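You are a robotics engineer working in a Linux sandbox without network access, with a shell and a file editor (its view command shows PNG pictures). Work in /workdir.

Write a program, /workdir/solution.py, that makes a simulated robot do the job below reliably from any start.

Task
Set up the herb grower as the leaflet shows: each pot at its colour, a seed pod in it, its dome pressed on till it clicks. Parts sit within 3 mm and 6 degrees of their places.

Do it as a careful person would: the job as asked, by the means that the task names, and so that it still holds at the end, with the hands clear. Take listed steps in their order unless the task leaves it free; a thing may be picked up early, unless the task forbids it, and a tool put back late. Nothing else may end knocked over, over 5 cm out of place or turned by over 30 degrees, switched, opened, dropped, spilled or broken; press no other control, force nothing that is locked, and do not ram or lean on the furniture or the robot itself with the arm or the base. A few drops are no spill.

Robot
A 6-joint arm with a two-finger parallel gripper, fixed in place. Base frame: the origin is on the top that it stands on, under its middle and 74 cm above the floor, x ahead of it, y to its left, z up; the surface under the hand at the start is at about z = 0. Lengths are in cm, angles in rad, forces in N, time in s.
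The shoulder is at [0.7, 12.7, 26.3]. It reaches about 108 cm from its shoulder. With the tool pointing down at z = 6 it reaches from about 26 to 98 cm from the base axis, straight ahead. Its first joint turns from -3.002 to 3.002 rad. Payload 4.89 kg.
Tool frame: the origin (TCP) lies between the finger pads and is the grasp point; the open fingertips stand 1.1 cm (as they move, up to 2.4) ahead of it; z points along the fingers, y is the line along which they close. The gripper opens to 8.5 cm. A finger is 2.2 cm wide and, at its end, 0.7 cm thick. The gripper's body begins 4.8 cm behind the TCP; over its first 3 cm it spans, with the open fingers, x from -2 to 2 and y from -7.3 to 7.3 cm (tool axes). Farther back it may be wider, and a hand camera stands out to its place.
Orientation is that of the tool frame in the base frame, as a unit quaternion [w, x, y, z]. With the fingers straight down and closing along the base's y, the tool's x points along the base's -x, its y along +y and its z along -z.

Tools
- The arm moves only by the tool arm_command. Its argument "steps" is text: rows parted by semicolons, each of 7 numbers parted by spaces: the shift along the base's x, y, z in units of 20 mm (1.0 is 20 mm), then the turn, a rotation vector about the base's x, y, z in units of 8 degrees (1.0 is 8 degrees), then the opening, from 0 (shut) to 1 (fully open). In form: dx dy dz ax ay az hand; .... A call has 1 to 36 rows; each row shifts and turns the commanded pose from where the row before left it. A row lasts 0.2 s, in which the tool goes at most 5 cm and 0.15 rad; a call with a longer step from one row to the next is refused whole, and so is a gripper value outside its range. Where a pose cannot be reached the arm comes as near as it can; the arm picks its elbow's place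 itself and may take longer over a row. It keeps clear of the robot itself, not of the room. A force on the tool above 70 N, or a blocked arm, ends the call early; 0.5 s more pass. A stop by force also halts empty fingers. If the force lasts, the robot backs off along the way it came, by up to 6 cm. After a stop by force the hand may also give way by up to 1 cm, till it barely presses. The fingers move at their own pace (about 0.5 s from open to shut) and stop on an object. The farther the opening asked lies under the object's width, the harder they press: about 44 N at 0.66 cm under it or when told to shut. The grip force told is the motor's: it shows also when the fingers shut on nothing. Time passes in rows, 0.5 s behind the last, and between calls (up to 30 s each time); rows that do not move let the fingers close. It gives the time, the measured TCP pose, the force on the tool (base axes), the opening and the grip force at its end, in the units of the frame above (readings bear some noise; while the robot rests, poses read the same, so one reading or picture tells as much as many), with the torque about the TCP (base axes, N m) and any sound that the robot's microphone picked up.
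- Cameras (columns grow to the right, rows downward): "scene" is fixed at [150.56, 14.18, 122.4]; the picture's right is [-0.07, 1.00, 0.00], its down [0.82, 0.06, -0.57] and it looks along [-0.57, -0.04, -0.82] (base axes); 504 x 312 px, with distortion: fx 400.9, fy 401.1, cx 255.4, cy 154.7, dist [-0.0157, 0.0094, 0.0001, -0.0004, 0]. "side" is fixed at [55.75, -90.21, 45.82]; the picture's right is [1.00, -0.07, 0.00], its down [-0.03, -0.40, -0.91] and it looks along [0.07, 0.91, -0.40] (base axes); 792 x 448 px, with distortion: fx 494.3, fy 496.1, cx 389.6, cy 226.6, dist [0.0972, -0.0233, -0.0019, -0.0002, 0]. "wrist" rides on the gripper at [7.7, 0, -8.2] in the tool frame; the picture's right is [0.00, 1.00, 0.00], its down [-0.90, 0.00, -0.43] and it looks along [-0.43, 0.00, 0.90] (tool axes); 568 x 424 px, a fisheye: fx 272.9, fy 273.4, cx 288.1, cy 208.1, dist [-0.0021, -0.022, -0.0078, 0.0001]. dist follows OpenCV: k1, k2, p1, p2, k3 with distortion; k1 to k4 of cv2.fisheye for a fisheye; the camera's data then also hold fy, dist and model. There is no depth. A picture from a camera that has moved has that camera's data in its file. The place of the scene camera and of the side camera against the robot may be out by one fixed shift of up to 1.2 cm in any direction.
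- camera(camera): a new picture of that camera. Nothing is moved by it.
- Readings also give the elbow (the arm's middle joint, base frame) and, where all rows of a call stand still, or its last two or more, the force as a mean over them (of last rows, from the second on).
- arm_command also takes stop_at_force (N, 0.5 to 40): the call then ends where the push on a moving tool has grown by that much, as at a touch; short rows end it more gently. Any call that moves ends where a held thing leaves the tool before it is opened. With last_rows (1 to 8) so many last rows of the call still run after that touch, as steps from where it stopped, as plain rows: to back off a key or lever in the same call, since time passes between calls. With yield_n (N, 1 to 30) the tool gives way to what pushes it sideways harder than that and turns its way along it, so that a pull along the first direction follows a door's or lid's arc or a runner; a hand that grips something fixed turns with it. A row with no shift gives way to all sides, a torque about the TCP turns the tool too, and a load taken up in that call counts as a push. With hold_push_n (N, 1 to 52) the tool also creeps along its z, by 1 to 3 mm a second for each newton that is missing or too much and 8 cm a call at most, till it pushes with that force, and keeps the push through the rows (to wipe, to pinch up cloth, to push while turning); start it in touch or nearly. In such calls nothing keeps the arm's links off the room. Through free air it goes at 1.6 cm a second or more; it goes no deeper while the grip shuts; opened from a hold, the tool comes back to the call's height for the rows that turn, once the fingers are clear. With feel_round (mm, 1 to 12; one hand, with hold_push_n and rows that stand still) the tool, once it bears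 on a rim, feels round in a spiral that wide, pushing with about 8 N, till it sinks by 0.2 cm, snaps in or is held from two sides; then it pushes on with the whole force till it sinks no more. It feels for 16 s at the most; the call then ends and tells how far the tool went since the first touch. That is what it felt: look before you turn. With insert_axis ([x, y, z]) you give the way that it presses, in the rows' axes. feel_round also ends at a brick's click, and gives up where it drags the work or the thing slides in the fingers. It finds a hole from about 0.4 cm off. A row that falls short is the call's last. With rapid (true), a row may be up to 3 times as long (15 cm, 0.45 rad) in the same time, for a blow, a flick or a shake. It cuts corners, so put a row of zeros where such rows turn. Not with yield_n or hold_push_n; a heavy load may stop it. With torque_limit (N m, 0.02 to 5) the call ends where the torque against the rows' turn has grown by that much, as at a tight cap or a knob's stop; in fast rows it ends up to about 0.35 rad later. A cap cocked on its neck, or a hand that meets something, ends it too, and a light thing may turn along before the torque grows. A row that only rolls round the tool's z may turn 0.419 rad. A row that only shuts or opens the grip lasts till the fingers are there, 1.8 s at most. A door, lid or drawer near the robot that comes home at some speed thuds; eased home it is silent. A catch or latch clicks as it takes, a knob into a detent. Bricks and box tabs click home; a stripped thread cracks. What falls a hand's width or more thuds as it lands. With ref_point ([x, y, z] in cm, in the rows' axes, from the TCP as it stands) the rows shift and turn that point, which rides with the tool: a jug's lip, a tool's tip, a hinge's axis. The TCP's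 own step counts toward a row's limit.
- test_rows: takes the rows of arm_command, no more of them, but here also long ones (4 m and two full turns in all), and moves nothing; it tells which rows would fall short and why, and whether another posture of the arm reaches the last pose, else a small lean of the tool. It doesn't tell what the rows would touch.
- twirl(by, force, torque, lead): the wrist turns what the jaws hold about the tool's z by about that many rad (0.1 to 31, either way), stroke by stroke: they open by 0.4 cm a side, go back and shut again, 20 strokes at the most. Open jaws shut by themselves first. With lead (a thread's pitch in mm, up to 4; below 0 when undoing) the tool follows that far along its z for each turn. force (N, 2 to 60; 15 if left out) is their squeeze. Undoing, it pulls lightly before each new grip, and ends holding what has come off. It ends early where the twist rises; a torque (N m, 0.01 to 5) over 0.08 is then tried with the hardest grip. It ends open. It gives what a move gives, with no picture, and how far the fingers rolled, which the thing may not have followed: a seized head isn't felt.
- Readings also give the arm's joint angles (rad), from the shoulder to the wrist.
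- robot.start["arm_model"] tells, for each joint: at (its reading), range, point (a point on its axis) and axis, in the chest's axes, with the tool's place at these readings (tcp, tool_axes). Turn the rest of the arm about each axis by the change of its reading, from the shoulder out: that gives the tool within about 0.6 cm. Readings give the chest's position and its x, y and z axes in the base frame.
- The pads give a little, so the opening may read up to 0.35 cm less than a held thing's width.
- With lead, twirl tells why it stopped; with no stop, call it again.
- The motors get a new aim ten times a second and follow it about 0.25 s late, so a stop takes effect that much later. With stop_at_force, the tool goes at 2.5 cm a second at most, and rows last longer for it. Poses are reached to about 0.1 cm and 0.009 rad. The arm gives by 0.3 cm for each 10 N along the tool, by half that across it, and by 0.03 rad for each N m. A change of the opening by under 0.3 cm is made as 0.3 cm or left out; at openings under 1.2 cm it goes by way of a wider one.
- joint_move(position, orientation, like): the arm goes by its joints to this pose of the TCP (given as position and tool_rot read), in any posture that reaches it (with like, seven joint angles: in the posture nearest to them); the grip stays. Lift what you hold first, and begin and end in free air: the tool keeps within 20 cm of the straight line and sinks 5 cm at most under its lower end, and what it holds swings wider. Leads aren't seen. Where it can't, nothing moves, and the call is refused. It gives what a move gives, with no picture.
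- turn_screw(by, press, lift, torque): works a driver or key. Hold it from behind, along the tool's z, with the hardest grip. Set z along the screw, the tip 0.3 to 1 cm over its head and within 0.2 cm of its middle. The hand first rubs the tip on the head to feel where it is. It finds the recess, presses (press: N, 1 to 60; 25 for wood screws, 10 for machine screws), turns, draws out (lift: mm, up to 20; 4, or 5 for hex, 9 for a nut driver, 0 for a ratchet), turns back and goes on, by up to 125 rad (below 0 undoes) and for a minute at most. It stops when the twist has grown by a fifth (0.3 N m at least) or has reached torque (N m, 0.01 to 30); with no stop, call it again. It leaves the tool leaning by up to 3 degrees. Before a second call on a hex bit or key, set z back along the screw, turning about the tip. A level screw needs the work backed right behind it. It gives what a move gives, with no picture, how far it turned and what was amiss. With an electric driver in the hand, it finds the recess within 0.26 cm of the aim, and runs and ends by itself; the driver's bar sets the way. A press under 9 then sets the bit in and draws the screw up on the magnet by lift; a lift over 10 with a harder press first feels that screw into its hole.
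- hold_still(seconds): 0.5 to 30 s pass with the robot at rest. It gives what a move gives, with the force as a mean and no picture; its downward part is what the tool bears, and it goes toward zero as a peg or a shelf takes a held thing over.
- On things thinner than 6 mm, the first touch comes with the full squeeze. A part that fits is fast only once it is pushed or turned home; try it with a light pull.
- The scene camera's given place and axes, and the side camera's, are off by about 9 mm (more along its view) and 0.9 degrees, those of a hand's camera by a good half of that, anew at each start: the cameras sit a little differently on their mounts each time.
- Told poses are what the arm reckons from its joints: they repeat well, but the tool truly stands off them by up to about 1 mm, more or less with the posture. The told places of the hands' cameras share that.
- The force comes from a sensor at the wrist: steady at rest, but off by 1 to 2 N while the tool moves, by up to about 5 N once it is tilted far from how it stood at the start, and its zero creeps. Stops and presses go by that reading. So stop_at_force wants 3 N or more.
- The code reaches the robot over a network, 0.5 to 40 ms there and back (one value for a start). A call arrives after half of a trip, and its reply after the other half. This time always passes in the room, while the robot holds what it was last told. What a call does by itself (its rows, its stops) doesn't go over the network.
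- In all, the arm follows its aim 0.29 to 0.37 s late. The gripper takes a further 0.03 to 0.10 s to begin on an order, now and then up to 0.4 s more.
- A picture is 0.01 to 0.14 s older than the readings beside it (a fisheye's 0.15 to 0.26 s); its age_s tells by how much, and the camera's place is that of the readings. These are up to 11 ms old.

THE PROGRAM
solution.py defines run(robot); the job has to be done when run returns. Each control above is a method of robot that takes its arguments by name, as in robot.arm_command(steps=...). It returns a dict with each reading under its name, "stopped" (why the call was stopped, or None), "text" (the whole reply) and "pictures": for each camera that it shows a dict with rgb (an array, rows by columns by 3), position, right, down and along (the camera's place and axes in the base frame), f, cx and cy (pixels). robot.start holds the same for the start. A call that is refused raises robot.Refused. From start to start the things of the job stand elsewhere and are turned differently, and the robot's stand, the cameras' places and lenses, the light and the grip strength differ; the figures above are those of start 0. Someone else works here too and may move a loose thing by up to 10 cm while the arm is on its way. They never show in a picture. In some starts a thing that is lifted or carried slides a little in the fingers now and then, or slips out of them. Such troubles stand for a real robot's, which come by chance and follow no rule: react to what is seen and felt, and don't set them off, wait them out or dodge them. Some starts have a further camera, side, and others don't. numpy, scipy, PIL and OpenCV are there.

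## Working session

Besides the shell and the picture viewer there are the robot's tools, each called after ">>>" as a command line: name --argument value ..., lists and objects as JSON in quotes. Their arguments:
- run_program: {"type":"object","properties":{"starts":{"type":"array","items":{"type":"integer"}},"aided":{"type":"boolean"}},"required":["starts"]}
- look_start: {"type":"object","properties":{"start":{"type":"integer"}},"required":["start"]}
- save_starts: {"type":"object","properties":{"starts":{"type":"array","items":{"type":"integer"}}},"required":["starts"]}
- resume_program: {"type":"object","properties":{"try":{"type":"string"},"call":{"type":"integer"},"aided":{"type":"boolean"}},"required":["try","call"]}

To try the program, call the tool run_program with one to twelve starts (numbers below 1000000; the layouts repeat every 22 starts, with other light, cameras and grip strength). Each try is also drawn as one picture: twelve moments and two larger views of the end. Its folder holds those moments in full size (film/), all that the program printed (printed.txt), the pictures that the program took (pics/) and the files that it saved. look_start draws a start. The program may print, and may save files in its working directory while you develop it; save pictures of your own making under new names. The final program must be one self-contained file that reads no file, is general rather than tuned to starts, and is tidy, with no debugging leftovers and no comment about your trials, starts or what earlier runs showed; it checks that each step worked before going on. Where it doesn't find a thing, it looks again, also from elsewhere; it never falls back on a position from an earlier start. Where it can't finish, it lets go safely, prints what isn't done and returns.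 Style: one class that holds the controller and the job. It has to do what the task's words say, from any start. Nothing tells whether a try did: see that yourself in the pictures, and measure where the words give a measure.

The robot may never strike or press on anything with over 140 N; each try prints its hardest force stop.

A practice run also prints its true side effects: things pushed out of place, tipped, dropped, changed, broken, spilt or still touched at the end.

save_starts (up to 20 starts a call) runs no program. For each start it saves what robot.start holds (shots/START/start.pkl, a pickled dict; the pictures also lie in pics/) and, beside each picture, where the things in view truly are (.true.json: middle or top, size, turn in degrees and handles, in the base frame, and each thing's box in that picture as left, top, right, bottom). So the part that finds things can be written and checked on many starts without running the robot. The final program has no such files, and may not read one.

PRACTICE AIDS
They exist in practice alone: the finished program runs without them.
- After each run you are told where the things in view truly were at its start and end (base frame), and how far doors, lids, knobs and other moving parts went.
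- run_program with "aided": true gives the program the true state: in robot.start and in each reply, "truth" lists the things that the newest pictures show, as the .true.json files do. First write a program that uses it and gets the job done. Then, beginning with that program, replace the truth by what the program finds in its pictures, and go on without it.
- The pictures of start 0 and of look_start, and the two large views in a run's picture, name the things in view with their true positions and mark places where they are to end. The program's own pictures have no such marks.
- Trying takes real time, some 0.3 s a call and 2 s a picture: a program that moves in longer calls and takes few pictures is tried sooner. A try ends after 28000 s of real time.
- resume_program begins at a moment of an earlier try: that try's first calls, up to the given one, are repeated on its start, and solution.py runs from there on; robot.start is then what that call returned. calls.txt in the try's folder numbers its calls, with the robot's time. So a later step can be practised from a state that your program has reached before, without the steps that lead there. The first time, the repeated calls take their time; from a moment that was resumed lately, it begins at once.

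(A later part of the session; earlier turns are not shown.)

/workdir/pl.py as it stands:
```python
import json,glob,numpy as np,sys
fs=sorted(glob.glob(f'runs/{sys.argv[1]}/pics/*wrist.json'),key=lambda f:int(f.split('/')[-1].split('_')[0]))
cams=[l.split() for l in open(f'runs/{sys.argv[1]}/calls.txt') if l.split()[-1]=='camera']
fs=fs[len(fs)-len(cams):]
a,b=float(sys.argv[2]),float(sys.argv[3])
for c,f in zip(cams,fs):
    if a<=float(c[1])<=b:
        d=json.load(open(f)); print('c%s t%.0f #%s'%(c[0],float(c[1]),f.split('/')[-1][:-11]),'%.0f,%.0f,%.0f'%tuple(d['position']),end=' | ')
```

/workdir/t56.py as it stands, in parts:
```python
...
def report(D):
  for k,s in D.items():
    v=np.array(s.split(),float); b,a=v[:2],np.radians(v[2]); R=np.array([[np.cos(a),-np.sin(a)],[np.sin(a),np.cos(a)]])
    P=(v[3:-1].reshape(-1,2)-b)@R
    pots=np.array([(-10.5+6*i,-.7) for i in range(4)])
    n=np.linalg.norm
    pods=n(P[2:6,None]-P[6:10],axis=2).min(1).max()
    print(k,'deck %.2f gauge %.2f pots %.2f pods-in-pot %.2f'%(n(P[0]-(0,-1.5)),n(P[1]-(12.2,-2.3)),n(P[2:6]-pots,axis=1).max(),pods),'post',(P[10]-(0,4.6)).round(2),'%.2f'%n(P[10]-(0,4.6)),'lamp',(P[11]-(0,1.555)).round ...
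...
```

>>> run_program --starts '[551,553,554,559,561,563,564,567,569,571,572,588]'

```text
start 551: the program ran to its end; ended at 1384 s after 650 calls; force stops 0; side effects: none; picture: runs/035_start551/film.png
truly, at the start (base frame, cm): herb grower base middle [44.7, -1.0, 3.5], turned -41.0 degrees; bamboo deck middle [77.1, 7.0, 2.0], turned 130.0 degrees; water gauge middle [83.4, 30.0, 5.4], turned -140.0 degrees; green net pot middle [36.2, -27.7, 3.4], turned -136.0 degrees; peat seed pod middle [28.4, -30.5, 3.5], turned 147.0 degrees; purple net pot middle [49.7, -28.0, 2.6], turned 139.0 degrees; peat seed pod middle [45.3, -49.3, 2.7], turned 134.0 degrees; yellow net pot middle [30.6, -22.0, 3.4], turned -136.0 degrees; peat seed pod middle [20.1, -21.1, 1.4], turned 40.0 degrees; red net pot middle [45.3, -38.5, 3.4], turned 14.0 degrees; peat seed pod middle [35.7, -39.4, 3.5], turned -136.0 degrees; lamp post middle [95.4, 15.9, 2.4], turned 40.0 degrees; grow lamp middle [89.2, 8.4, 3.4], turned -49.0 degrees; seedling dome middle [24.0, -39.6, 2.5], turned -136.0 degrees; seedling dome middle [37.6, -53.7, 2.5], turned 114.0 degrees; seedling dome middle [18.4, -33.9, 2.5], turned -136.0 degrees
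truly, at the end (base frame, cm): herb grower base middle [44.7, -1.0, 3.5], turned -41.0 degrees; bamboo deck middle [43.6, -2.1, 6.6], turned -41.0 degrees; water gauge middle [52.3, -10.8, 6.6], turned 179.0 degrees; green net pot middle [36.3, 5.3, 6.0], turned -101.0 degrees; peat seed pod middle [45.5, -2.3, 6.5], turned -153.0 degrees; purple net pot middle [40.8, 1.4, 6.0], turned 173.0 degrees; peat seed pod middle [40.7, 1.3, 6.5], turned 169.0 degrees; yellow net pot middle [45.3, -2.4, 6.0], turned -101.0 degrees; peat seed pod middle [49.7, -6.4, 6.5], turned 78.0 degrees; red net pot middle [49.8, -6.4, 6.0], turned 34.0 degrees; peat seed pod middle [36.2, 5.2, 6.5], turned -72.0 degrees; lamp post middle [47.5, 2.3, 13.5], turned 49.0 degrees; grow lamp middle [45.4, -0.2, 22.2], turned -41.0 degrees; seedling dome middle [40.8, 1.4, 9.0], turned -73.0 degrees; seedling dome middle [36.3, 5.3, 9.0], turned -152.0 degrees; seedling dome middle [49.8, -6.4, 9.0], turned -100.0 degrees
The dome has slipped out of the fingers.
The dome has slipped out of the fingers.
The post has slipped out of the fingers.
The herb grower is set up.

start 553: the program ran to its end; ended at 988 s after 501 calls; force stops 0; side effects: none; picture: runs/035_start553/film.png
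truly, at the start (base frame, cm): herb grower base middle [49.7, 2.1, 3.5], turned 148.0 degrees; bamboo deck middle [80.4, 12.8, 2.0], turned 141.0 degrees; water gauge middle [82.3, 36.6, 5.4], turned -129.0 degrees; green net pot middle [41.0, -22.6, 3.4], turned -135.0 degrees; peat seed pod middle [33.9, -25.7, 3.5], turned 77.0 degrees; purple net pot middle [52.9, -37.9, 3.4], turned -140.0 degrees; peat seed pod middle [46.3, -40.0, 3.5], turned -135.0 degrees; yellow net pot middle [35.4, -17.0, 3.4], turned -135.0 degrees; peat seed pod middle [24.4, -21.7, 3.5], turned -22.0 degrees; red net pot middle [47.1, -31.4, 3.4], turned -174.0 degrees; peat seed pod middle [40.7, -34.3, 3.5], turned -135.0 degrees; lamp post middle [96.7, 24.9, 2.4], turned 51.0 degrees; grow lamp middle [87.7, 21.8, 3.4], turned -39.0 degrees; seedling dome middle [29.0, -34.6, 2.5], turned -135.0 degrees; seedling dome middle [43.1, -45.8, 2.5], turned -78.0 degrees; seedling dome middle [23.3, -29.0, 2.5], turned -135.0 degrees
truly, at the end (base frame, cm): herb grower base middle [49.7, 2.1, 3.5], turned 148.0 degrees; bamboo deck middle [50.5, 3.5, 6.6], turned 148.0 degrees; water gauge middle [40.6, 10.6, 6.6], turned -146.0 degrees; green net pot middle [59.0, -2.7, 6.0], turned -92.0 degrees; peat seed pod middle [53.8, 0.4, 6.5], turned 137.0 degrees; purple net pot middle [53.9, 0.3, 6.0], turned -110.0 degrees; peat seed pod middle [58.9, -2.8, 6.5], turned -92.0 degrees; yellow net pot middle [48.9, 3.6, 6.0], turned -139.0 degrees; peat seed pod middle [43.7, 6.7, 6.5], turned 26.0 degrees; red net pot middle [43.7, 6.8, 6.0], turned -102.0 degrees; peat seed pod middle [48.9, 3.6, 6.5], turned -76.0 degrees; lamp post middle [47.4, -1.6, 13.5], turned 148.0 degrees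; grow lamp middle [49.2, 1.2, 22.2], turned 148.0 degrees; seedling dome middle [48.9, 3.6, 9.0], turned -32.0 degrees; seedling dome middle [59.0, -2.7, 9.0], turned -5.0 degrees; seedling dome middle [43.7, 6.8, 9.0], turned 13.0 degrees
The herb grower is set up.

start 554: the program ran to its end; ended at 986 s after 490 calls; force stops 0; side effects: none; picture: runs/035_start554/film.png
truly, at the start (base frame, cm): herb grower base middle [52.8, 5.8, 3.5], turned -64.0 degrees; bamboo deck middle [87.8, 18.7, 2.0], turned 137.0 degrees; water gauge middle [91.4, 42.3, 5.4], turned -133.0 degrees; green net pot middle [49.5, -15.4, 3.4], turned 106.0 degrees; peat seed pod middle [43.8, -19.4, 3.5], turned -36.0 degrees; purple net pot middle [64.6, -18.8, 2.6], turned 8.0 degrees; peat seed pod middle [55.1, -37.3, 3.5], turned -64.0 degrees; yellow net pot middle [42.4, -9.9, 3.4], turned -135.0 degrees; peat seed pod middle [34.5, -16.5, 3.5], turned -177.0 degrees; red net pot middle [57.1, -24.2, 3.4], turned 31.0 degrees; peat seed pod middle [50.5, -29.0, 3.5], turned 37.0 degrees; lamp post middle [104.9, 29.7, 2.4], turned 47.0 degrees; grow lamp middle [92.8, 29.9, 3.4], turned -41.0 degrees; seedling dome middle [36.1, -27.6, 2.5], turned -135.0 degrees; seedling dome middle [48.7, -44.8, 2.2], turned -26.0 degrees; seedling dome middle [30.4, -21.9, 2.5], turned -135.0 degrees
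truly, at the end (base frame, cm): herb grower base middle [52.8, 5.8, 3.5], turned -64.0 degrees; bamboo deck middle [51.4, 5.2, 6.6], turned -64.0 degrees; water gauge middle [56.0, -6.2, 6.6], turned 178.0 degrees; green net pot middle [47.7, 15.0, 6.0], turned 131.0 degrees; peat seed pod middle [50.2, 9.6, 6.5], turned 11.0 degrees; purple net pot middle [50.3, 9.6, 6.0], turned 33.0 degrees; peat seed pod middle [47.6, 15.0, 6.5], turned -17.0 degrees; yellow net pot middle [52.8, 4.2, 6.0], turned -140.0 degrees; peat seed pod middle [55.4, -1.2, 6.5], turned -133.0 degrees; red net pot middle [55.4, -1.2, 6.0], turned 43.0 degrees; peat seed pod middle [52.8, 4.1, 6.5], turned 72.0 degrees; lamp post middle [56.8, 7.7, 13.5], turned 116.0 degrees; grow lamp middle [53.8, 6.3, 22.2], turned -64.0 degrees; seedling dome middle [50.3, 9.6, 9.0], turned -80.0 degrees; seedling dome middle [47.7, 15.0, 9.0], turned 27.0 degrees; seedling dome middle [55.4, -1.2, 9.0], turned -109.0 degrees
The herb grower is set up.

start 559: the program ran to its end; ended at 1066 s after 531 calls; force stops 0; side effects: none; picture: runs/035_start559/film.png
truly, at the start (base frame, cm): herb grower base middle [51.7, 12.3, 3.5], turned -122.0 degrees; bamboo deck middle [88.0, 17.5, 2.0], turned 138.0 degrees; water gauge middle [91.3, 41.1, 5.4], turned -132.0 degrees; green net pot middle [48.1, -15.5, 3.4], turned -135.0 degrees; peat seed pod middle [41.5, -23.3, 3.5], turned 153.0 degrees; purple net pot middle [61.7, -27.2, 3.4], turned 171.0 degrees; peat seed pod middle [53.4, -32.9, 3.5], turned -135.0 degrees; yellow net pot middle [38.9, -13.4, 3.4], turned 170.0 degrees; peat seed pod middle [25.6, -1.0, 2.7], turned -175.0 degrees; red net pot middle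 [53.7, -21.2, 3.4], turned -135.0 degrees; peat seed pod middle [47.7, -27.2, 3.5], turned -135.0 degrees; lamp post middle [105.0, 28.7, 2.4], turned 48.0 degrees; grow lamp middle [95.8, 26.0, 3.4], turned -42.0 degrees; seedling dome middle [36.1, -27.6, 2.5], turned -135.0 degrees; seedling dome middle [32.4, -37.3, 1.7], turned 55.0 degrees; seedling dome middle [31.9, -18.6, 2.5], turned -15.0 degrees
truly, at the end (base frame, cm): herb grower base middle [51.7, 12.3, 3.5], turned -122.0 degrees; bamboo deck middle [50.4, 13.2, 6.6], turned -122.0 degrees; water gauge middle [43.2, 3.3, 6.6], turned 135.0 degrees; green net pot middle [56.6, 21.7, 6.0], turned -77.0 degrees; peat seed pod middle [50.2, 11.6, 6.5], turned -142.0 degrees; purple net pot middle [53.5, 16.6, 6.0], turned 179.0 degrees; peat seed pod middle [56.6, 21.7, 6.5], turned -77.0 degrees; yellow net pot middle [50.3, 11.5, 6.0], turned -120.0 degrees; peat seed pod middle [47.0, 6.2, 6.5], turned 178.0 degrees; red net pot middle [47.0, 6.4, 6.0], turned -107.0 degrees; peat seed pod middle [53.5, 16.5, 6.5], turned -92.0 degrees; lamp post middle [55.4, 10.0, 13.5], turned 58.0 degrees; grow lamp middle [52.6, 11.8, 22.2], turned -122.0 degrees; seedling dome middle [56.6, 21.7, 9.0], turned -17.0 degrees; seedling dome middle [50.3, 11.5, 9.0], turned 145.0 degrees; seedling dome middle [47.0, 6.4, 9.0], turned -17.0 degrees
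The post has slipped out of the fingers.
The herb grower is set up.

start 561: the program ran to its end; ended at 998 s after 511 calls; force stops 0; side effects: none; picture: runs/035_start561/film.png
truly, at the start (base frame, cm): herb grower base middle [48.8, 2.1, 3.5], turned 45.0 degrees; bamboo deck middle [82.6, 10.0, 2.0], turned 140.0 degrees; water gauge middle [85.0, 33.7, 5.4], turned -130.0 degrees; green net pot middle [39.6, -22.2, 3.4], turned -132.0 degrees; peat seed pod middle [34.0, -28.6, 3.5], turned -132.0 degrees; purple net pot middle [56.0, -34.1, 3.4], turned 35.0 degrees; peat seed pod middle [48.7, -38.8, 3.5], turned 15.0 degrees; yellow net pot middle [37.0, -14.7, 3.4], turned 59.0 degrees; peat seed pod middle [25.8, -21.4, 3.5], turned -112.0 degrees; red net pot middle [45.6, -27.6, 3.4], turned -132.0 degrees; peat seed pod middle [42.3, -35.1, 3.5], turned 96.0 degrees; lamp post middle [99.2, 21.8, 2.4], turned 50.0 degrees; grow lamp middle [90.1, 18.8, 3.4], turned -40.0 degrees; seedling dome middle [28.3, -34.9, 2.5], turned -132.0 degrees; seedling dome middle [34.0, -57.4, 1.7], turned -133.0 degrees; seedling dome middle [22.3, -29.6, 2.5], turned -132.0 degrees
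truly, at the end (base frame, cm): herb grower base middle [48.8, 2.1, 3.5], turned 45.0 degrees; bamboo deck middle [49.9, 1.0, 6.6], turned 45.0 degrees; water gauge middle [59.1, 9.1, 6.6], turned -131.0 degrees; green net pot middle [42.0, -5.9, 6.0], turned -131.0 degrees; peat seed pod middle [42.0, -6.0, 6.5], turned -84.0 degrees; purple net pot middle [46.2, -1.6, 6.0], turned 67.0 degrees; peat seed pod middle [46.2, -1.8, 6.5], turned 53.0 degrees; yellow net pot middle [50.3, 2.7, 6.0], turned 59.0 degrees; peat seed pod middle [54.5, 6.9, 6.5], turned -62.0 degrees; red net pot middle [54.6, 6.9, 6.0], turned -87.0 degrees; peat seed pod middle [50.2, 2.6, 6.5], turned 149.0 degrees; lamp post middle [45.7, 5.2, 13.5], turned 45.0 degrees; grow lamp middle [48.0, 2.9, 22.2], turned 45.0 degrees; seedling dome middle [46.2, -1.6, 9.0], turned -116.0 degrees; seedling dome middle [50.3, 2.7, 9.0], turned -104.0 degrees; seedling dome middle [54.6, 6.9, 9.0], turned -132.0 degrees
The herb grower is set up.

start 563: the program ran to its end; ended at 1098 s after 552 calls; force stops 0; side effects: none; picture: runs/035_start563/film.png
truly, at the start (base frame, cm): herb grower base middle [48.7, 0.9, 3.5], turned 45.0 degrees; bamboo deck middle [80.7, 16.1, 2.0], turned 119.0 degrees; water gauge middle [91.5, 37.4, 5.4], turned -151.0 degrees; green net pot middle [41.0, -22.6, 3.4], turned -135.0 degrees; peat seed pod middle [35.0, -28.6, 3.5], turned -135.0 degrees; purple net pot middle [54.9, -23.5, 2.6], turned -53.0 degrees; peat seed pod middle [48.4, -46.9, 2.7], turned -29.0 degrees; yellow net pot middle [35.4, -17.0, 3.4], turned -135.0 degrees; peat seed pod middle [24.8, -16.4, 1.4], turned -131.0 degrees; red net pot middle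 [47.9, -34.7, 3.4], turned -123.0 degrees; peat seed pod middle [38.5, -33.5, 3.5], turned 90.0 degrees; lamp post middle [100.4, 21.1, 2.4], turned 29.0 degrees; grow lamp middle [90.8, 21.6, 3.4], turned -61.0 degrees; seedling dome middle [29.0, -34.6, 2.5], turned -135.0 degrees; seedling dome middle [31.6, -50.0, 1.7], turned 149.0 degrees; seedling dome middle [23.9, -28.3, 2.5], turned -56.0 degrees
truly, at the end (base frame, cm): herb grower base middle [48.7, 0.9, 3.5], turned 45.0 degrees; bamboo deck middle [49.7, -0.2, 6.6], turned 45.0 degrees; water gauge middle [58.8, 7.9, 6.6], turned 179.0 degrees; green net pot middle [41.7, -7.1, 6.0], turned -120.0 degrees; peat seed pod middle [46.2, -2.7, 6.5], turned -88.0 degrees; purple net pot middle [46.0, -2.8, 6.0], turned -9.0 degrees; peat seed pod middle [41.6, -7.2, 6.5], turned 2.0 degrees; yellow net pot middle [50.2, 1.4, 6.0], turned -120.0 degrees; peat seed pod middle [54.3, 5.9, 6.5], turned -89.0 degrees; red net pot middle [54.4, 5.8, 6.0], turned -63.0 degrees; peat seed pod middle [50.2, 1.4, 6.5], turned 150.0 degrees; lamp post middle [45.5, 3.9, 13.5], turned 45.0 degrees; grow lamp middle [47.8, 1.6, 22.2], turned 45.0 degrees; seedling dome middle [50.2, 1.4, 9.0], turned -14.0 degrees; seedling dome middle [41.7, -7.1, 9.0], turned -165.0 degrees; seedling dome middle [54.4, 5.8, 9.0], turned -11.0 degrees
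The herb grower is set up.

start 564: the program ran to its end; ended at 984 s after 492 calls; force stops 0; side effects: none; picture: runs/035_start564/film.png
truly, at the start (base frame, cm): herb grower base middle [47.9, -1.9, 3.5], turned 40.0 degrees; bamboo deck middle [77.9, 9.3, 2.0], turned 130.0 degrees; water gauge middle [84.4, 32.2, 5.4], turned -140.0 degrees; green net pot middle [36.0, -27.2, 3.4], turned -133.0 degrees; peat seed pod middle [29.0, -30.6, 3.5], turned -155.0 degrees; purple net pot middle [49.5, -35.7, 3.4], turned -13.0 degrees; peat seed pod middle [45.4, -42.1, 3.5], turned 7.0 degrees; yellow net pot middle [32.0, -15.2, 3.4], turned -174.0 degrees; peat seed pod middle [22.1, -23.1, 3.5], turned 74.0 degrees; red net pot middle [42.3, -31.8, 3.4], turned -139.0 degrees; peat seed pod middle [34.5, -34.8, 3.5], turned 146.0 degrees; lamp post middle [96.2, 18.0, 2.4], turned 40.0 degrees; grow lamp middle [86.8, 16.7, 3.4], turned -50.0 degrees; seedling dome middle [24.2, -37.0, 2.5], turned -139.0 degrees; seedling dome middle [38.5, -48.9, 2.5], turned -107.0 degrees; seedling dome middle [16.3, -27.4, 2.5], turned 169.0 degrees
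truly, at the end (base frame, cm): herb grower base middle [47.9, -1.9, 3.5], turned 40.0 degrees; bamboo deck middle [48.9, -3.1, 6.6], turned 40.0 degrees; water gauge middle [58.7, 4.2, 6.6], turned -161.0 degrees; green net pot middle [40.4, -9.4, 6.0], turned -124.0 degrees; peat seed pod middle [49.7, -1.4, 6.5], turned -88.0 degrees; purple net pot middle [45.0, -5.4, 6.0], turned -3.0 degrees; peat seed pod middle [45.0, -5.4, 6.5], turned 37.0 degrees; yellow net pot middle [49.5, -1.5, 6.0], turned -103.0 degrees; peat seed pod middle [54.1, 2.2, 6.5], turned 116.0 degrees; red net pot middle [54.1, 2.3, 6.0], turned -99.0 degrees; peat seed pod middle [40.5, -9.5, 6.5], turned -169.0 degrees; lamp post middle [45.1, 1.4, 13.5], turned 40.0 degrees; grow lamp middle [47.2, -1.1, 22.2], turned 40.0 degrees; seedling dome middle [40.4, -9.4, 9.0], turned -114.0 degrees; seedling dome middle [49.5, -1.5, 9.0], turned -52.0 degrees; seedling dome middle [54.1, 2.3, 9.0], turned -121.0 degrees
The herb grower is set up.

start 567: the program ran to its end; ended at 1114 s after 569 calls; force stops 0; side effects: none; picture: runs/035_start567/film.png
truly, at the start (base frame, cm): herb grower base middle [56.3, 7.6, 3.5], turned 41.0 degrees; bamboo deck middle [88.8, 21.7, 2.0], turned 141.0 degrees; water gauge middle [90.9, 45.5, 5.4], turned -129.0 degrees; green net pot middle [48.7, -14.1, 3.4], turned -39.0 degrees; peat seed pod middle [42.1, -21.6, 3.5], turned -135.0 degrees; purple net pot middle [66.0, -17.0, 2.6], turned 66.0 degrees; peat seed pod middle [57.8, -36.9, 2.7], turned 42.0 degrees; yellow net pot middle [42.4, -9.9, 3.4], turned -135.0 degrees; peat seed pod middle [29.6, -11.8, 1.4], turned -117.0 degrees; red net pot middle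 [53.7, -21.2, 3.4], turned -135.0 degrees; peat seed pod middle [48.4, -24.9, 3.5], turned -177.0 degrees; lamp post middle [105.1, 33.7, 2.4], turned 51.0 degrees; grow lamp middle [96.1, 30.6, 3.4], turned -39.0 degrees; seedling dome middle [36.1, -27.6, 2.5], turned -135.0 degrees; seedling dome middle [51.8, -40.7, 2.5], turned 88.0 degrees; seedling dome middle [27.4, -21.8, 2.5], turned 101.0 degrees
truly, at the end (base frame, cm): herb grower base middle [56.3, 7.6, 3.5], turned 41.0 degrees; bamboo deck middle [57.2, 6.5, 6.6], turned 41.0 degrees; water gauge middle [67.0, 13.8, 6.6], turned -164.0 degrees; green net pot middle [48.7, 0.3, 6.0], turned -28.0 degrees; peat seed pod middle [57.9, 7.9, 6.5], turned -94.0 degrees; purple net pot middle [53.3, 4.1, 6.0], turned 89.0 degrees; peat seed pod middle [48.7, 0.3, 6.5], turned 65.0 degrees; yellow net pot middle [57.9, 8.0, 6.0], turned -103.0 degrees; peat seed pod middle [62.5, 11.9, 6.5], turned 161.0 degrees; red net pot middle [62.4, 11.9, 6.0], turned -124.0 degrees; peat seed pod middle [53.4, 4.2, 6.5], turned -147.0 degrees; lamp post middle [53.4, 10.9, 13.5], turned 41.0 degrees; grow lamp middle [55.5, 8.4, 22.2], turned 41.0 degrees; seedling dome middle [53.3, 4.1, 9.0], turned -94.0 degrees; seedling dome middle [57.9, 8.0, 9.0], turned 160.0 degrees; seedling dome middle [62.4, 11.9, 9.0], turned 173.0 degrees
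The herb grower is set up.

start 569: the program ran to its end; ended at 1113 s after 548 calls; force stops 1, the hardest at 70 N; side effects: none; picture: runs/035_start569/film.png
truly, at the start (base frame, cm): herb grower base middle [57.7, 7.9, 3.5], turned 50.0 degrees; bamboo deck middle [89.6, 19.7, 2.0], turned 138.0 degrees; water gauge middle [92.8, 43.4, 5.4], turned -132.0 degrees; green net pot middle [47.4, -15.0, 3.4], turned -136.0 degrees; peat seed pod middle [41.2, -20.9, 3.5], turned -136.0 degrees; purple net pot middle [66.5, -21.1, 2.6], turned -48.0 degrees; peat seed pod middle [53.7, -34.9, 3.5], turned 162.0 degrees; yellow net pot middle [44.7, -8.3, 3.4], turned -61.0 degrees; peat seed pod middle [32.9, -5.9, 1.4], turned 38.0 degrees; red net pot middle [54.6, -20.5, 3.4], turned 79.0 degrees; peat seed pod middle [43.5, -25.9, 3.5], turned 10.0 degrees; lamp post middle [106.5, 31.0, 2.4], turned 48.0 degrees; grow lamp middle [97.3, 28.3, 3.4], turned -42.0 degrees; seedling dome middle [35.1, -26.8, 2.5], turned -136.0 degrees; seedling dome middle [47.4, -44.0, 2.3], turned 135.0 degrees; seedling dome middle [29.6, -21.0, 2.5], turned -136.0 degrees
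truly, at the end (base frame, cm): herb grower base middle [57.7, 7.9, 3.5], turned 50.0 degrees; bamboo deck middle [58.8, 6.9, 6.6], turned 49.0 degrees; water gauge middle [67.4, 15.7, 6.6], turned -158.0 degrees; green net pot middle [51.4, -0.5, 6.0], turned -101.0 degrees; peat seed pod middle [51.4, -0.5, 6.5], turned -103.0 degrees; purple net pot middle [55.3, 4.0, 6.0], turned -12.0 degrees; peat seed pod middle [59.4, 8.6, 6.5], turned -144.0 degrees; yellow net pot middle [59.3, 8.6, 6.0], turned -69.0 degrees; peat seed pod middle [63.1, 13.2, 6.5], turned 169.0 degrees; red net pot middle [63.1, 13.1, 6.0], turned 125.0 degrees; peat seed pod middle [55.3, 3.9, 6.5], turned 64.0 degrees; lamp post middle [54.3, 10.8, 13.5], turned 50.0 degrees; grow lamp middle [56.9, 8.7, 22.2], turned 50.0 degrees; seedling dome middle [51.4, -0.5, 9.0], turned -57.0 degrees; seedling dome middle [59.3, 8.6, 9.0], turned 171.0 degrees; seedling dome middle [63.1, 13.1, 9.0], turned -57.0 degrees
The herb grower is set up.

start 571: the program ran to its end; ended at 1071 s after 568 calls; force stops 0; side effects: none; picture: runs/035_start571/film.png
truly, at the start (base frame, cm): herb grower base middle [50.1, 0.9, 3.5], turned 41.0 degrees; bamboo deck middle [80.9, 12.7, 2.0], turned 134.0 degrees; water gauge middle [85.7, 36.1, 5.4], turned -136.0 degrees; green net pot middle [45.6, -25.4, 3.4], turned 167.0 degrees; peat seed pod middle [32.3, -27.9, 3.5], turned 83.0 degrees; purple net pot middle [66.1, -22.8, 2.6], turned -22.0 degrees; peat seed pod middle [55.5, -41.6, 2.7], turned -88.0 degrees; yellow net pot middle [35.4, -17.0, 3.4], turned -135.0 degrees; peat seed pod middle [29.9, -20.7, 3.5], turned -50.0 degrees; red net pot middle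 [49.2, -34.6, 3.4], turned -149.0 degrees; peat seed pod middle [39.5, -33.7, 3.5], turned 110.0 degrees; lamp post middle [98.5, 22.8, 2.4], turned 44.0 degrees; grow lamp middle [89.2, 20.7, 3.4], turned -46.0 degrees; seedling dome middle [30.3, -34.9, 2.5], turned 122.0 degrees; seedling dome middle [41.5, -52.5, 2.2], turned -172.0 degrees; seedling dome middle [21.8, -30.3, 2.5], turned 117.0 degrees
truly, at the end (base frame, cm): herb grower base middle [50.1, 0.9, 3.5], turned 41.0 degrees; bamboo deck middle [51.0, -0.1, 6.6], turned 41.0 degrees; water gauge middle [60.8, 7.2, 6.6], turned -170.0 degrees; green net pot middle [42.7, -6.4, 6.0], turned 171.0 degrees; peat seed pod middle [47.0, -2.3, 6.5], turned 146.0 degrees; purple net pot middle [47.1, -2.4, 6.0], turned -15.0 degrees; peat seed pod middle [51.6, 1.4, 6.5], turned -35.0 degrees; yellow net pot middle [51.7, 1.4, 6.0], turned -124.0 degrees; peat seed pod middle [56.2, 5.3, 6.5], turned 9.0 degrees; red net pot middle [56.2, 5.4, 6.0], turned -96.0 degrees; peat seed pod middle [42.8, -6.3, 6.5], turned 155.0 degrees; lamp post middle [47.2, 4.2, 13.5], turned 41.0 degrees; grow lamp middle [49.3, 1.7, 22.2], turned 41.0 degrees; seedling dome middle [51.7, 1.4, 9.0], turned 148.0 degrees; seedling dome middle [42.7, -6.4, 9.0], turned -147.0 degrees; seedling dome middle [56.2, 5.4, 9.0], turned 144.0 degrees
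The herb grower is set up.

start 572: the program ran to its end; ended at 1140 s after 564 calls; force stops 0; side effects: none; picture: runs/035_start572/film.png
truly, at the start (base frame, cm): herb grower base middle [56.3, 8.7, 3.5], turned 45.0 degrees; bamboo deck middle [86.7, 20.2, 2.0], turned 138.0 degrees; water gauge middle [90.1, 43.9, 5.4], turned -132.0 degrees; green net pot middle [48.1, -15.6, 3.4], turned -135.0 degrees; peat seed pod middle [44.1, -20.0, 3.5], turned -52.0 degrees; purple net pot middle [67.8, -22.2, 2.1], turned 133.0 degrees; peat seed pod middle [56.2, -34.9, 3.5], turned 124.0 degrees; yellow net pot middle [42.6, -6.6, 3.4], turned 10.0 degrees; peat seed pod middle [20.4, -5.6, 2.7], turned 6.0 degrees; red net pot middle [53.7, -21.2, 3.4], turned -135.0 degrees; peat seed pod middle [51.6, -29.1, 3.5], turned 86.0 degrees; lamp post middle [103.7, 31.4, 2.4], turned 48.0 degrees; grow lamp middle [94.5, 28.8, 3.4], turned -42.0 degrees; seedling dome middle [38.9, -26.3, 2.5], turned -47.0 degrees; seedling dome middle [45.3, -40.9, 2.5], turned -175.0 degrees; seedling dome middle [31.5, -20.4, 2.5], turned 50.0 degrees
truly, at the end (base frame, cm): herb grower base middle [56.3, 8.7, 3.5], turned 45.0 degrees; bamboo deck middle [57.4, 7.6, 6.6], turned 45.0 degrees; water gauge middle [66.6, 15.7, 6.6], turned -164.0 degrees; green net pot middle [49.6, 0.7, 6.0], turned -161.0 degrees; peat seed pod middle [49.7, 0.9, 6.5], turned -25.0 degrees; purple net pot middle [53.7, 4.9, 6.0], turned 46.0 degrees; peat seed pod middle [53.8, 4.9, 6.5], turned 150.0 degrees; yellow net pot middle [58.0, 9.3, 6.0], turned -4.0 degrees; peat seed pod middle [62.0, 13.5, 6.5], turned 44.0 degrees; red net pot middle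 [62.1, 13.5, 6.0], turned -88.0 degrees; peat seed pod middle [57.9, 9.1, 6.5], turned 136.0 degrees; lamp post middle [53.2, 11.7, 13.5], turned 45.0 degrees; grow lamp middle [55.5, 9.4, 22.2], turned 45.0 degrees; seedling dome middle [49.6, 0.7, 9.0], turned 28.0 degrees; seedling dome middle [58.0, 9.3, 9.0], turned -99.0 degrees; seedling dome middle [62.1, 13.5, 9.0], turned 118.0 degrees
The dome has slipped out of the fingers.
The dome has slipped out of the fingers.
The herb grower is set up.

start 588: the program ran to its end; ended at 1401 s after 649 calls; force stops 0; side effects: none; picture: runs/035_start588/film.png
truly, at the start (base frame, cm): herb grower base middle [48.9, 3.2, 3.5], turned -30.0 degrees; bamboo deck middle [74.6, 11.2, 2.0], turned 129.0 degrees; water gauge middle [81.4, 34.1, 5.4], turned -141.0 degrees; green net pot middle [40.5, -21.7, 3.4], turned -133.0 degrees; peat seed pod middle [34.2, -30.0, 3.5], turned -95.0 degrees; purple net pot middle [53.2, -29.6, 3.4], turned -144.0 degrees; peat seed pod middle [48.9, -46.8, 2.7], turned 159.0 degrees; yellow net pot middle [35.5, -12.1, 3.4], turned 8.0 degrees; peat seed pod middle [25.9, -19.9, 3.5], turned 27.0 degrees; red net pot middle [47.1, -25.8, 3.4], turned 135.0 degrees; peat seed pod middle [41.0, -36.9, 3.5], turned 145.0 degrees; lamp post middle [93.1, 19.7, 2.4], turned 39.0 degrees; grow lamp middle [83.6, 18.5, 3.4], turned -51.0 degrees; seedling dome middle [28.7, -34.0, 2.5], turned -133.0 degrees; seedling dome middle [39.2, -49.4, 2.5], turned -178.0 degrees; seedling dome middle [22.9, -28.5, 2.5], turned -133.0 degrees
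truly, at the end (base frame, cm): herb grower base middle [48.9, 3.2, 3.5], turned -30.0 degrees; bamboo deck middle [48.2, 1.8, 6.6], turned -30.0 degrees; water gauge middle [58.5, -4.9, 6.6], turned -171.0 degrees; green net pot middle [39.6, 7.8, 6.0], turned -73.0 degrees; peat seed pod middle [39.8, 7.7, 6.5], turned -29.0 degrees; purple net pot middle [44.8, 4.9, 6.0], turned -81.0 degrees; peat seed pod middle [55.3, -1.3, 6.5], turned 15.0 degrees; yellow net pot middle [50.0, 1.8, 6.0], turned 27.0 degrees; peat seed pod middle [50.1, 1.7, 6.5], turned 40.0 degrees; red net pot middle [55.2, -1.2, 6.0], turned 180.0 degrees; peat seed pod middle [44.8, 4.9, 6.5], turned -150.0 degrees; lamp post middle [51.1, 7.0, 13.5], turned -120.0 degrees; grow lamp middle [49.5, 4.1, 22.2], turned -30.0 degrees; seedling dome middle [50.0, 1.8, 9.0], turned -118.0 degrees; seedling dome middle [44.8, 4.9, 9.0], turned -149.0 degrees; seedling dome middle [55.2, -1.2, 9.0], turned -134.0 degrees
The deck has slipped out of the fingers.
The green pot is no longer where it was seen.
The pod has slipped out of the fingers.
The post has slipped out of the fingers.
The herb grower is set up.
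```

```bash
cd /workdir && cat > t70.py <<'EOF'
from t56 import report
D={551:"44.7 -1 -41 43.6 -2.1 52.3 -10.8 36.3 5.3 40.8 1.4 45.3 -2.4 49.8 -6.4 45.5 -2.3 40.7 1.3 49.7 -6.4 36.2 5.2 47.5 2.3 45.4 -.2 22.2",
553:"49.7 2.1 148 50.5 3.5 40.6 10.6 59 -2.7 53.9 .3 48.9 3.6 43.7 6.8 53.8 .4 58.9 -2.8 43.7 6.7 48.9 3.6 47.4 -1.6 49.2 1.2 22.2",
554:"52.8 5.8 -64 51.4 5.2 56 -6.2 47.7 15 50.3 9.6 52.8 4.2 55.4 -1.2 50.2 9.6 47.6 15 55.4 -1.2 52.8 4.1 56.8 7.7 53.8 6.3 22.2",
559:"51.7 12.3 -122 50.4 13.2 43.2 3.3 56.6 21.7 53.5 16.6 50.3 11.5 47 6.4 50.2 11.6 56.6 21.7 47 6.2 53.5 16.5 55.4 10 52.6 11.8 22.2",
561:"48.8 2.1 45 49.9 1 59.1 9.1 42 -5.9 46.2 -1.6 50.3 2.7 54.6 6.9 42 -6 46.2 -1.8 54.5 6.9 50.2 2.6 45.7 5.2 48 2.9 22.2",
563:"48.7 .9 45 49.7 -.2 58.8 7.9 41.7 -7.1 46 -2.8 50.2 1.4 54.4 5.8 46.2 -2.7 41.6 -7.2 54.3 5.9 50.2 1.4 45.5 3.9 47.8 1.6 22.2",
564:"47.9 -1.9 40 48.9 -3.1 58.7 4.2 40.4 -9.4 45 -5.4 49.5 -1.5 54.1 2.3 49.7 -1.4 45 -5.4 54.1 2.2 40.5 -9.5 45.1 1.4 47.2 -1.1 22.2",
567:"56.3 7.6 41 57.2 6.5 67 13.8 48.7 .3 53.3 4.1 57.9 8 62.4 11.9 57.9 7.9 48.7 .3 62.5 11.9 53.4 4.2 53.4 10.9 55.5 8.4 22.2",
569:"57.7 7.9 50 58.8 6.9 67.4 15.7 51.4 -.5 55.3 4 59.3 8.6 63.1 13.1 51.4 -.5 59.4 8.6 63.1 13.2 55.3 3.9 54.3 10.8 56.9 8.7 22.2",
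571:"50.1 .9 41 51 -.1 60.8 7.2 42.7 -6.4 47.1 -2.4 51.7 1.4 56.2 5.4 47 -2.3 51.6 1.4 56.2 5.3 42.8 -6.3 47.2 4.2 49.3 1.7 22.2",
572:"56.3 8.7 45 57.4 7.6 66.6 15.7 49.6 .7 53.7 4.9 58 9.3 62.1 13.5 49.7 .9 53.8 4.9 62 13.5 57.9 9.1 53.2 11.7 55.5 9.4 22.2",
588:"48.9 3.2 -30 48.2 1.8 58.5 -4.9 39.6 7.8 44.8 4.9 50 1.8 55.2 -1.2 39.8 7.7 55.3 -1.3 50.1 1.7 44.8 4.9 51.1 7 49.5 4.1 22.2"}
report(D)
EOF
python3 t70.py; ls runs/035_start569/film; grep -v -E "arm_command$|camera$|hold_still$" runs/035_start569/calls.txt | head
python3 - <<'EOF'
import cv2,numpy as np,glob
ims=[]
for r in sorted(glob.glob('runs/035_*')):
    im=cv2.imread(r+'/film.png')
    f=sorted(glob.glob(r+'/film/*'))
    print(r,[x.split('/')[-1] for x in f][-3:],cv2.imread(f[-1]).shape)
EOF
```

```text
551 deck 0.12 gauge 0.12 pots 0.13 pods-in-pot 0.22 post [-0.05 -0.27] 0.28 lamp [ 0.   -0.49] z 22.2
553 deck 0.13 gauge 0.09 pots 0.17 pods-in-pot 0.14 post [-0.01 -0.24] 0.24 lamp [-0.05 -0.53] z 22.2
554 deck 0.08 gauge 0.09 pots 0.15 pods-in-pot 0.10 post [ 0.05 -0.17] 0.18 lamp [-0.01 -0.44] z 22.2
559 deck 0.11 gauge 0.15 pots 0.16 pods-in-pot 0.20 post [-0.01 -0.24] 0.24 lamp [-0.05 -0.53] z 22.2
561 deck 0.06 gauge 0.05 pots 0.15 pods-in-pot 0.20 post [ 0.   -0.22] 0.22 lamp [ 0.   -0.42] z 22.2
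563 deck 0.07 gauge 0.15 pots 0.13 pods-in-pot 0.22 post [-0.14 -0.22] 0.26 lamp [-0.14 -0.42] z 22.2
564 deck 0.06 gauge 0.03 pots 0.23 pods-in-pot 0.22 post [-0.02 -0.27] 0.27 lamp [-0.02 -0.49] z 22.2
567 deck 0.09 gauge 0.07 pots 0.18 pods-in-pot 0.14 post [-0.02 -0.21] 0.21 lamp [-0.08 -0.43] z 22.2
569 deck 0.06 gauge 0.12 pots 0.13 pods-in-pot 0.10 post [ 0.04 -0.13] 0.14 lamp [ 0.1  -0.43] z 22.2
571 deck 0.16 gauge 0.04 pots 0.19 pods-in-pot 0.14 post [-0.02 -0.21] 0.21 lamp [-0.08 -0.43] z 22.2
572 deck 0.06 gauge 0.05 pots 0.24 pods-in-pot 0.22 post [-0.07 -0.29] 0.30 lamp [-0.07 -0.49] z 22.2
588 deck 0.11 gauge 0.18 pots 0.16 pods-in-pot 0.22 post [ 0.01 -0.21] 0.21 lamp [ 0.07 -0.48] z 22.2
00_0s.png
01_24s.png
02_119s.png
03_154s.png
04_193s.png
05_267s.png
06_335s.png
07_463s.png
08_602s.png
09_748s.png
10_1051s.png
11_1113s.png
runs/035_start551 ['09_1035s.png', '10_1208s.png', '11_1384s.png'] (400, 640, 3)
runs/035_start553 ['09_647s.png', '10_802s.png', '11_988s.png'] (400, 640, 3)
runs/035_start554 ['09_650s.png', '10_806s.png', '11_986s.png'] (400, 640, 3)
runs/035_start559 ['09_679s.png', '10_856s.png', '11_1066s.png'] (400, 640, 3)
runs/035_start561 ['09_606s.png', '10_796s.png', '11_998s.png'] (400, 640, 3)
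runs/035_start563 ['09_777s.png', '10_1007s.png', '11_1098s.png'] (400, 640, 3)
runs/035_start564 ['09_653s.png', '10_811s.png', '11_984s.png'] (400, 640, 3)
runs/035_start567 ['09_731s.png', '10_1007s.png', '11_1114s.png'] (400, 640, 3)
runs/035_start569 ['09_748s.png', '10_1051s.png', '11_1113s.png'] (400, 640, 3)
runs/035_start571 ['09_763s.png', '10_994s.png', '11_1071s.png'] (400, 640, 3)
runs/035_start572 ['09_794s.png', '10_1058s.png', '11_1140s.png'] (400, 640, 3)
runs/035_start588 ['09_1008s.png', '10_1329s.png', '11_1401s.png'] (400, 640, 3)
```

View /workdir/runs/035_start569/film.png

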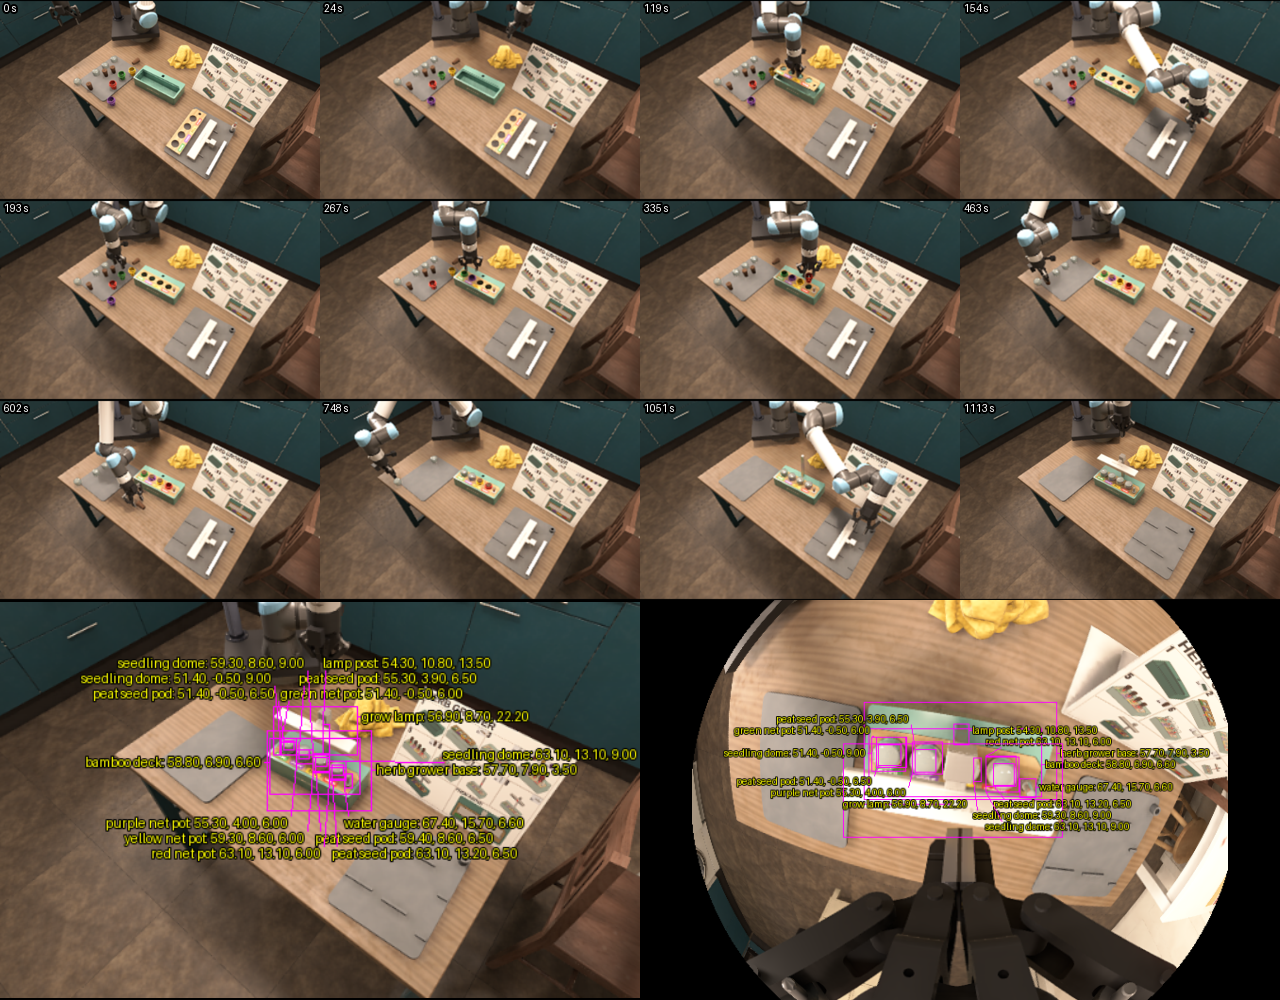

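```bash
cd /workdir; python3 - <<'EOF'
import cv2,numpy as np,glob
ims=[]
for r in sorted(glob.glob('runs/035_*')):
    fs=sorted(glob.glob(r+'/pics/*wrist.png'),key=lambda f:int(f.split('/')[-1].split('_')[0]))
    im=cv2.resize(cv2.imread(fs[-1])[:330,40:540],None,fx=.9,fy=.9)
    cv2.putText(im,r[-3:],(5,20),0,.7,(0,255,255),2); ims.append(im)
cv2.imwrite('v/m.png',np.vstack([np.hstack(ims[i:i+4]) for i in (0,4,8)]))
EOF
ls runs/035_start569/pics | grep -v wrist | head; python3 pl.py 035_start569 0 1200 | tr '|' '\n' | awk '{printf "%s %s %s %s| ",$1,$2,$3,$4}'
```

```text
000_scene.json
000_scene.png
000_side.json
000_side.png
c4 t6 #005 30,14,44| c7 t9 #008 33,-7,44| c10 t12 #012 20,-24,44| c13 t15 #015 36,-38,44| c16 t19 #019 50,-20,44| c19 t22 #022 54,3,44| c22 t25 #026 47,25,44| c25 t29 #029 68,36,44| c28 t33 #033 77,10,44| c31 t36 #036 76,-17,44| c34 t57 #040 62,-9,35| c37 t62 #044 53,7,39| c40 t66 #047 57,24,35| c43 t102 #051 85,12,19| c46 t106 #054 85,12,15| c52 t120 #062 51,11,22| c55 t124 #065 51,11,18| c64 t138 #076 52,11,22| c67 t144 #080 82,37,22| c70 t149 #083 83,38,18| c76 t164 #091 58,15,27| c79 t169 #094 58,15,23| c88 t187 #105 56,15,22| c91 t193 #109 42,-10,22| c94 t198 #112 42,-10,18| c100 t211 #119 44,1,26| c103 t215 #123 44,1,22| c110 t226 #131 44,1,24| c113 t231 #134 61,-15,21| c116 t236 #137 61,-16,17| c122 t250 #144 48,5,26| c125 t254 #148 48,6,22| c134 t268 #158 48,6,24| c137 t273 #161 38,-7,22| c140 t278 #164 37,-8,18| c146 t292 #171 52,10,26| c149 t296 #174 52,10,22| c158 t311 #184 52,10,24| c161 t317 #188 49,-15,22| c164 t321 #191 49,-15,18| c170 t336 #198 56,13,26| c173 t340 #201 56,13,22| c182 t355 #211 55,13,24| c185 t364 #214 36,-15,22| c188 t368 #217 36,-15,18| c194 t382 #224 44,1,28| c197 t386 #227 44,1,24| c206 t401 #237 44,1,25| c209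 t408 #240 40,-19,22| c212 t412 #243 40,-19,18| c218 t426 #250 48,5,28| c221 t430 #253 48,5,24| c230 t445 #263 48,5,25| c233 t452 #266 50,-28,22| c236 t456 #269 50,-28,18| c242 t471 #276 52,10,28| c245 t475 #279 52,10,24| c254 t490 #289 52,10,25| c257 t502 #292 33,-5,20| c260 t507 #295 33,-5,17| c270 t533 #306 59,-4,37| c273 t537 #309 66,-15,37| c276 t543 #312 67,7,37| c279 t569 #316 59,-4,25| c282 t573 #319 66,-15,25| c285 t579 #322 67,7,25| c288 t593 #325 58,-15,13| c291 t598 #328 60,-14,9| c297 t613 #335 67,15,30| c300 t617 #338 67,16,26| c309 t631 #347 71,19,26| c312 t641 #351 35,-18,18| c315 t645 #354 35,-19,15| c321 t659 #360 44,1,25| c324 t663 #363 44,1,20| c333 t677 #373 44,1,24| c341 t693 #381 37,-25,18| c344 t696 #384 37,-26,15| c350 t711 #391 48,5,25| c353 t715 #394 48,5,20| c361 t728 #402 48,5,24| c372 t750 #414 43,-40,19| c375 t755 #417 43,-42,16| c381 t770 #423 52,10,25| c384 t774 #426 52,10,20| c393 t789 #436 52,10,24| c402 t808 #445 29,-17,20| c405 t812 #448 29,-17,17| c411 t827 #454 58,13,27| c414 t832 #458 58,13,23| c423 t846 #467 60,13,26| c431 t865 #475 95,34,21| c434 t868 #478 97,33,17| c446 t903 #491 59,-3,37| c449 t907 #494 66,-14,37| c452 t913 #497 67,8,37| c455 t947 #501 53,-2,37| c458 t951 #504 64,-20,37| c461 t957 #507 65,14,37| c464 t967 #510 71,4,19| c467 t970 #513 71,1,16| c474 t988 #520 44,19,24| c477 t993 #523 44,19,20| c484 t1002 #531 44,19,20| c491 t1011 #538 44,19,20| c498 t1020 #545 44,19,20| c505 t1033 #552 41,22,20| c508 t1040 #555 52,-4,35| c511 t1046 #558 45,24,35| c514 t1052 #562 87,41,14| c517 t1057 #565 100,31,22| c520 t1061 #568 101,32,18| c527 t1077 #575 52,13,42| c530 t1081 #578 52,13,38| c539 t1098 #587 54,11,40| c547 t1112 #596 48,15,41|    | 
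```

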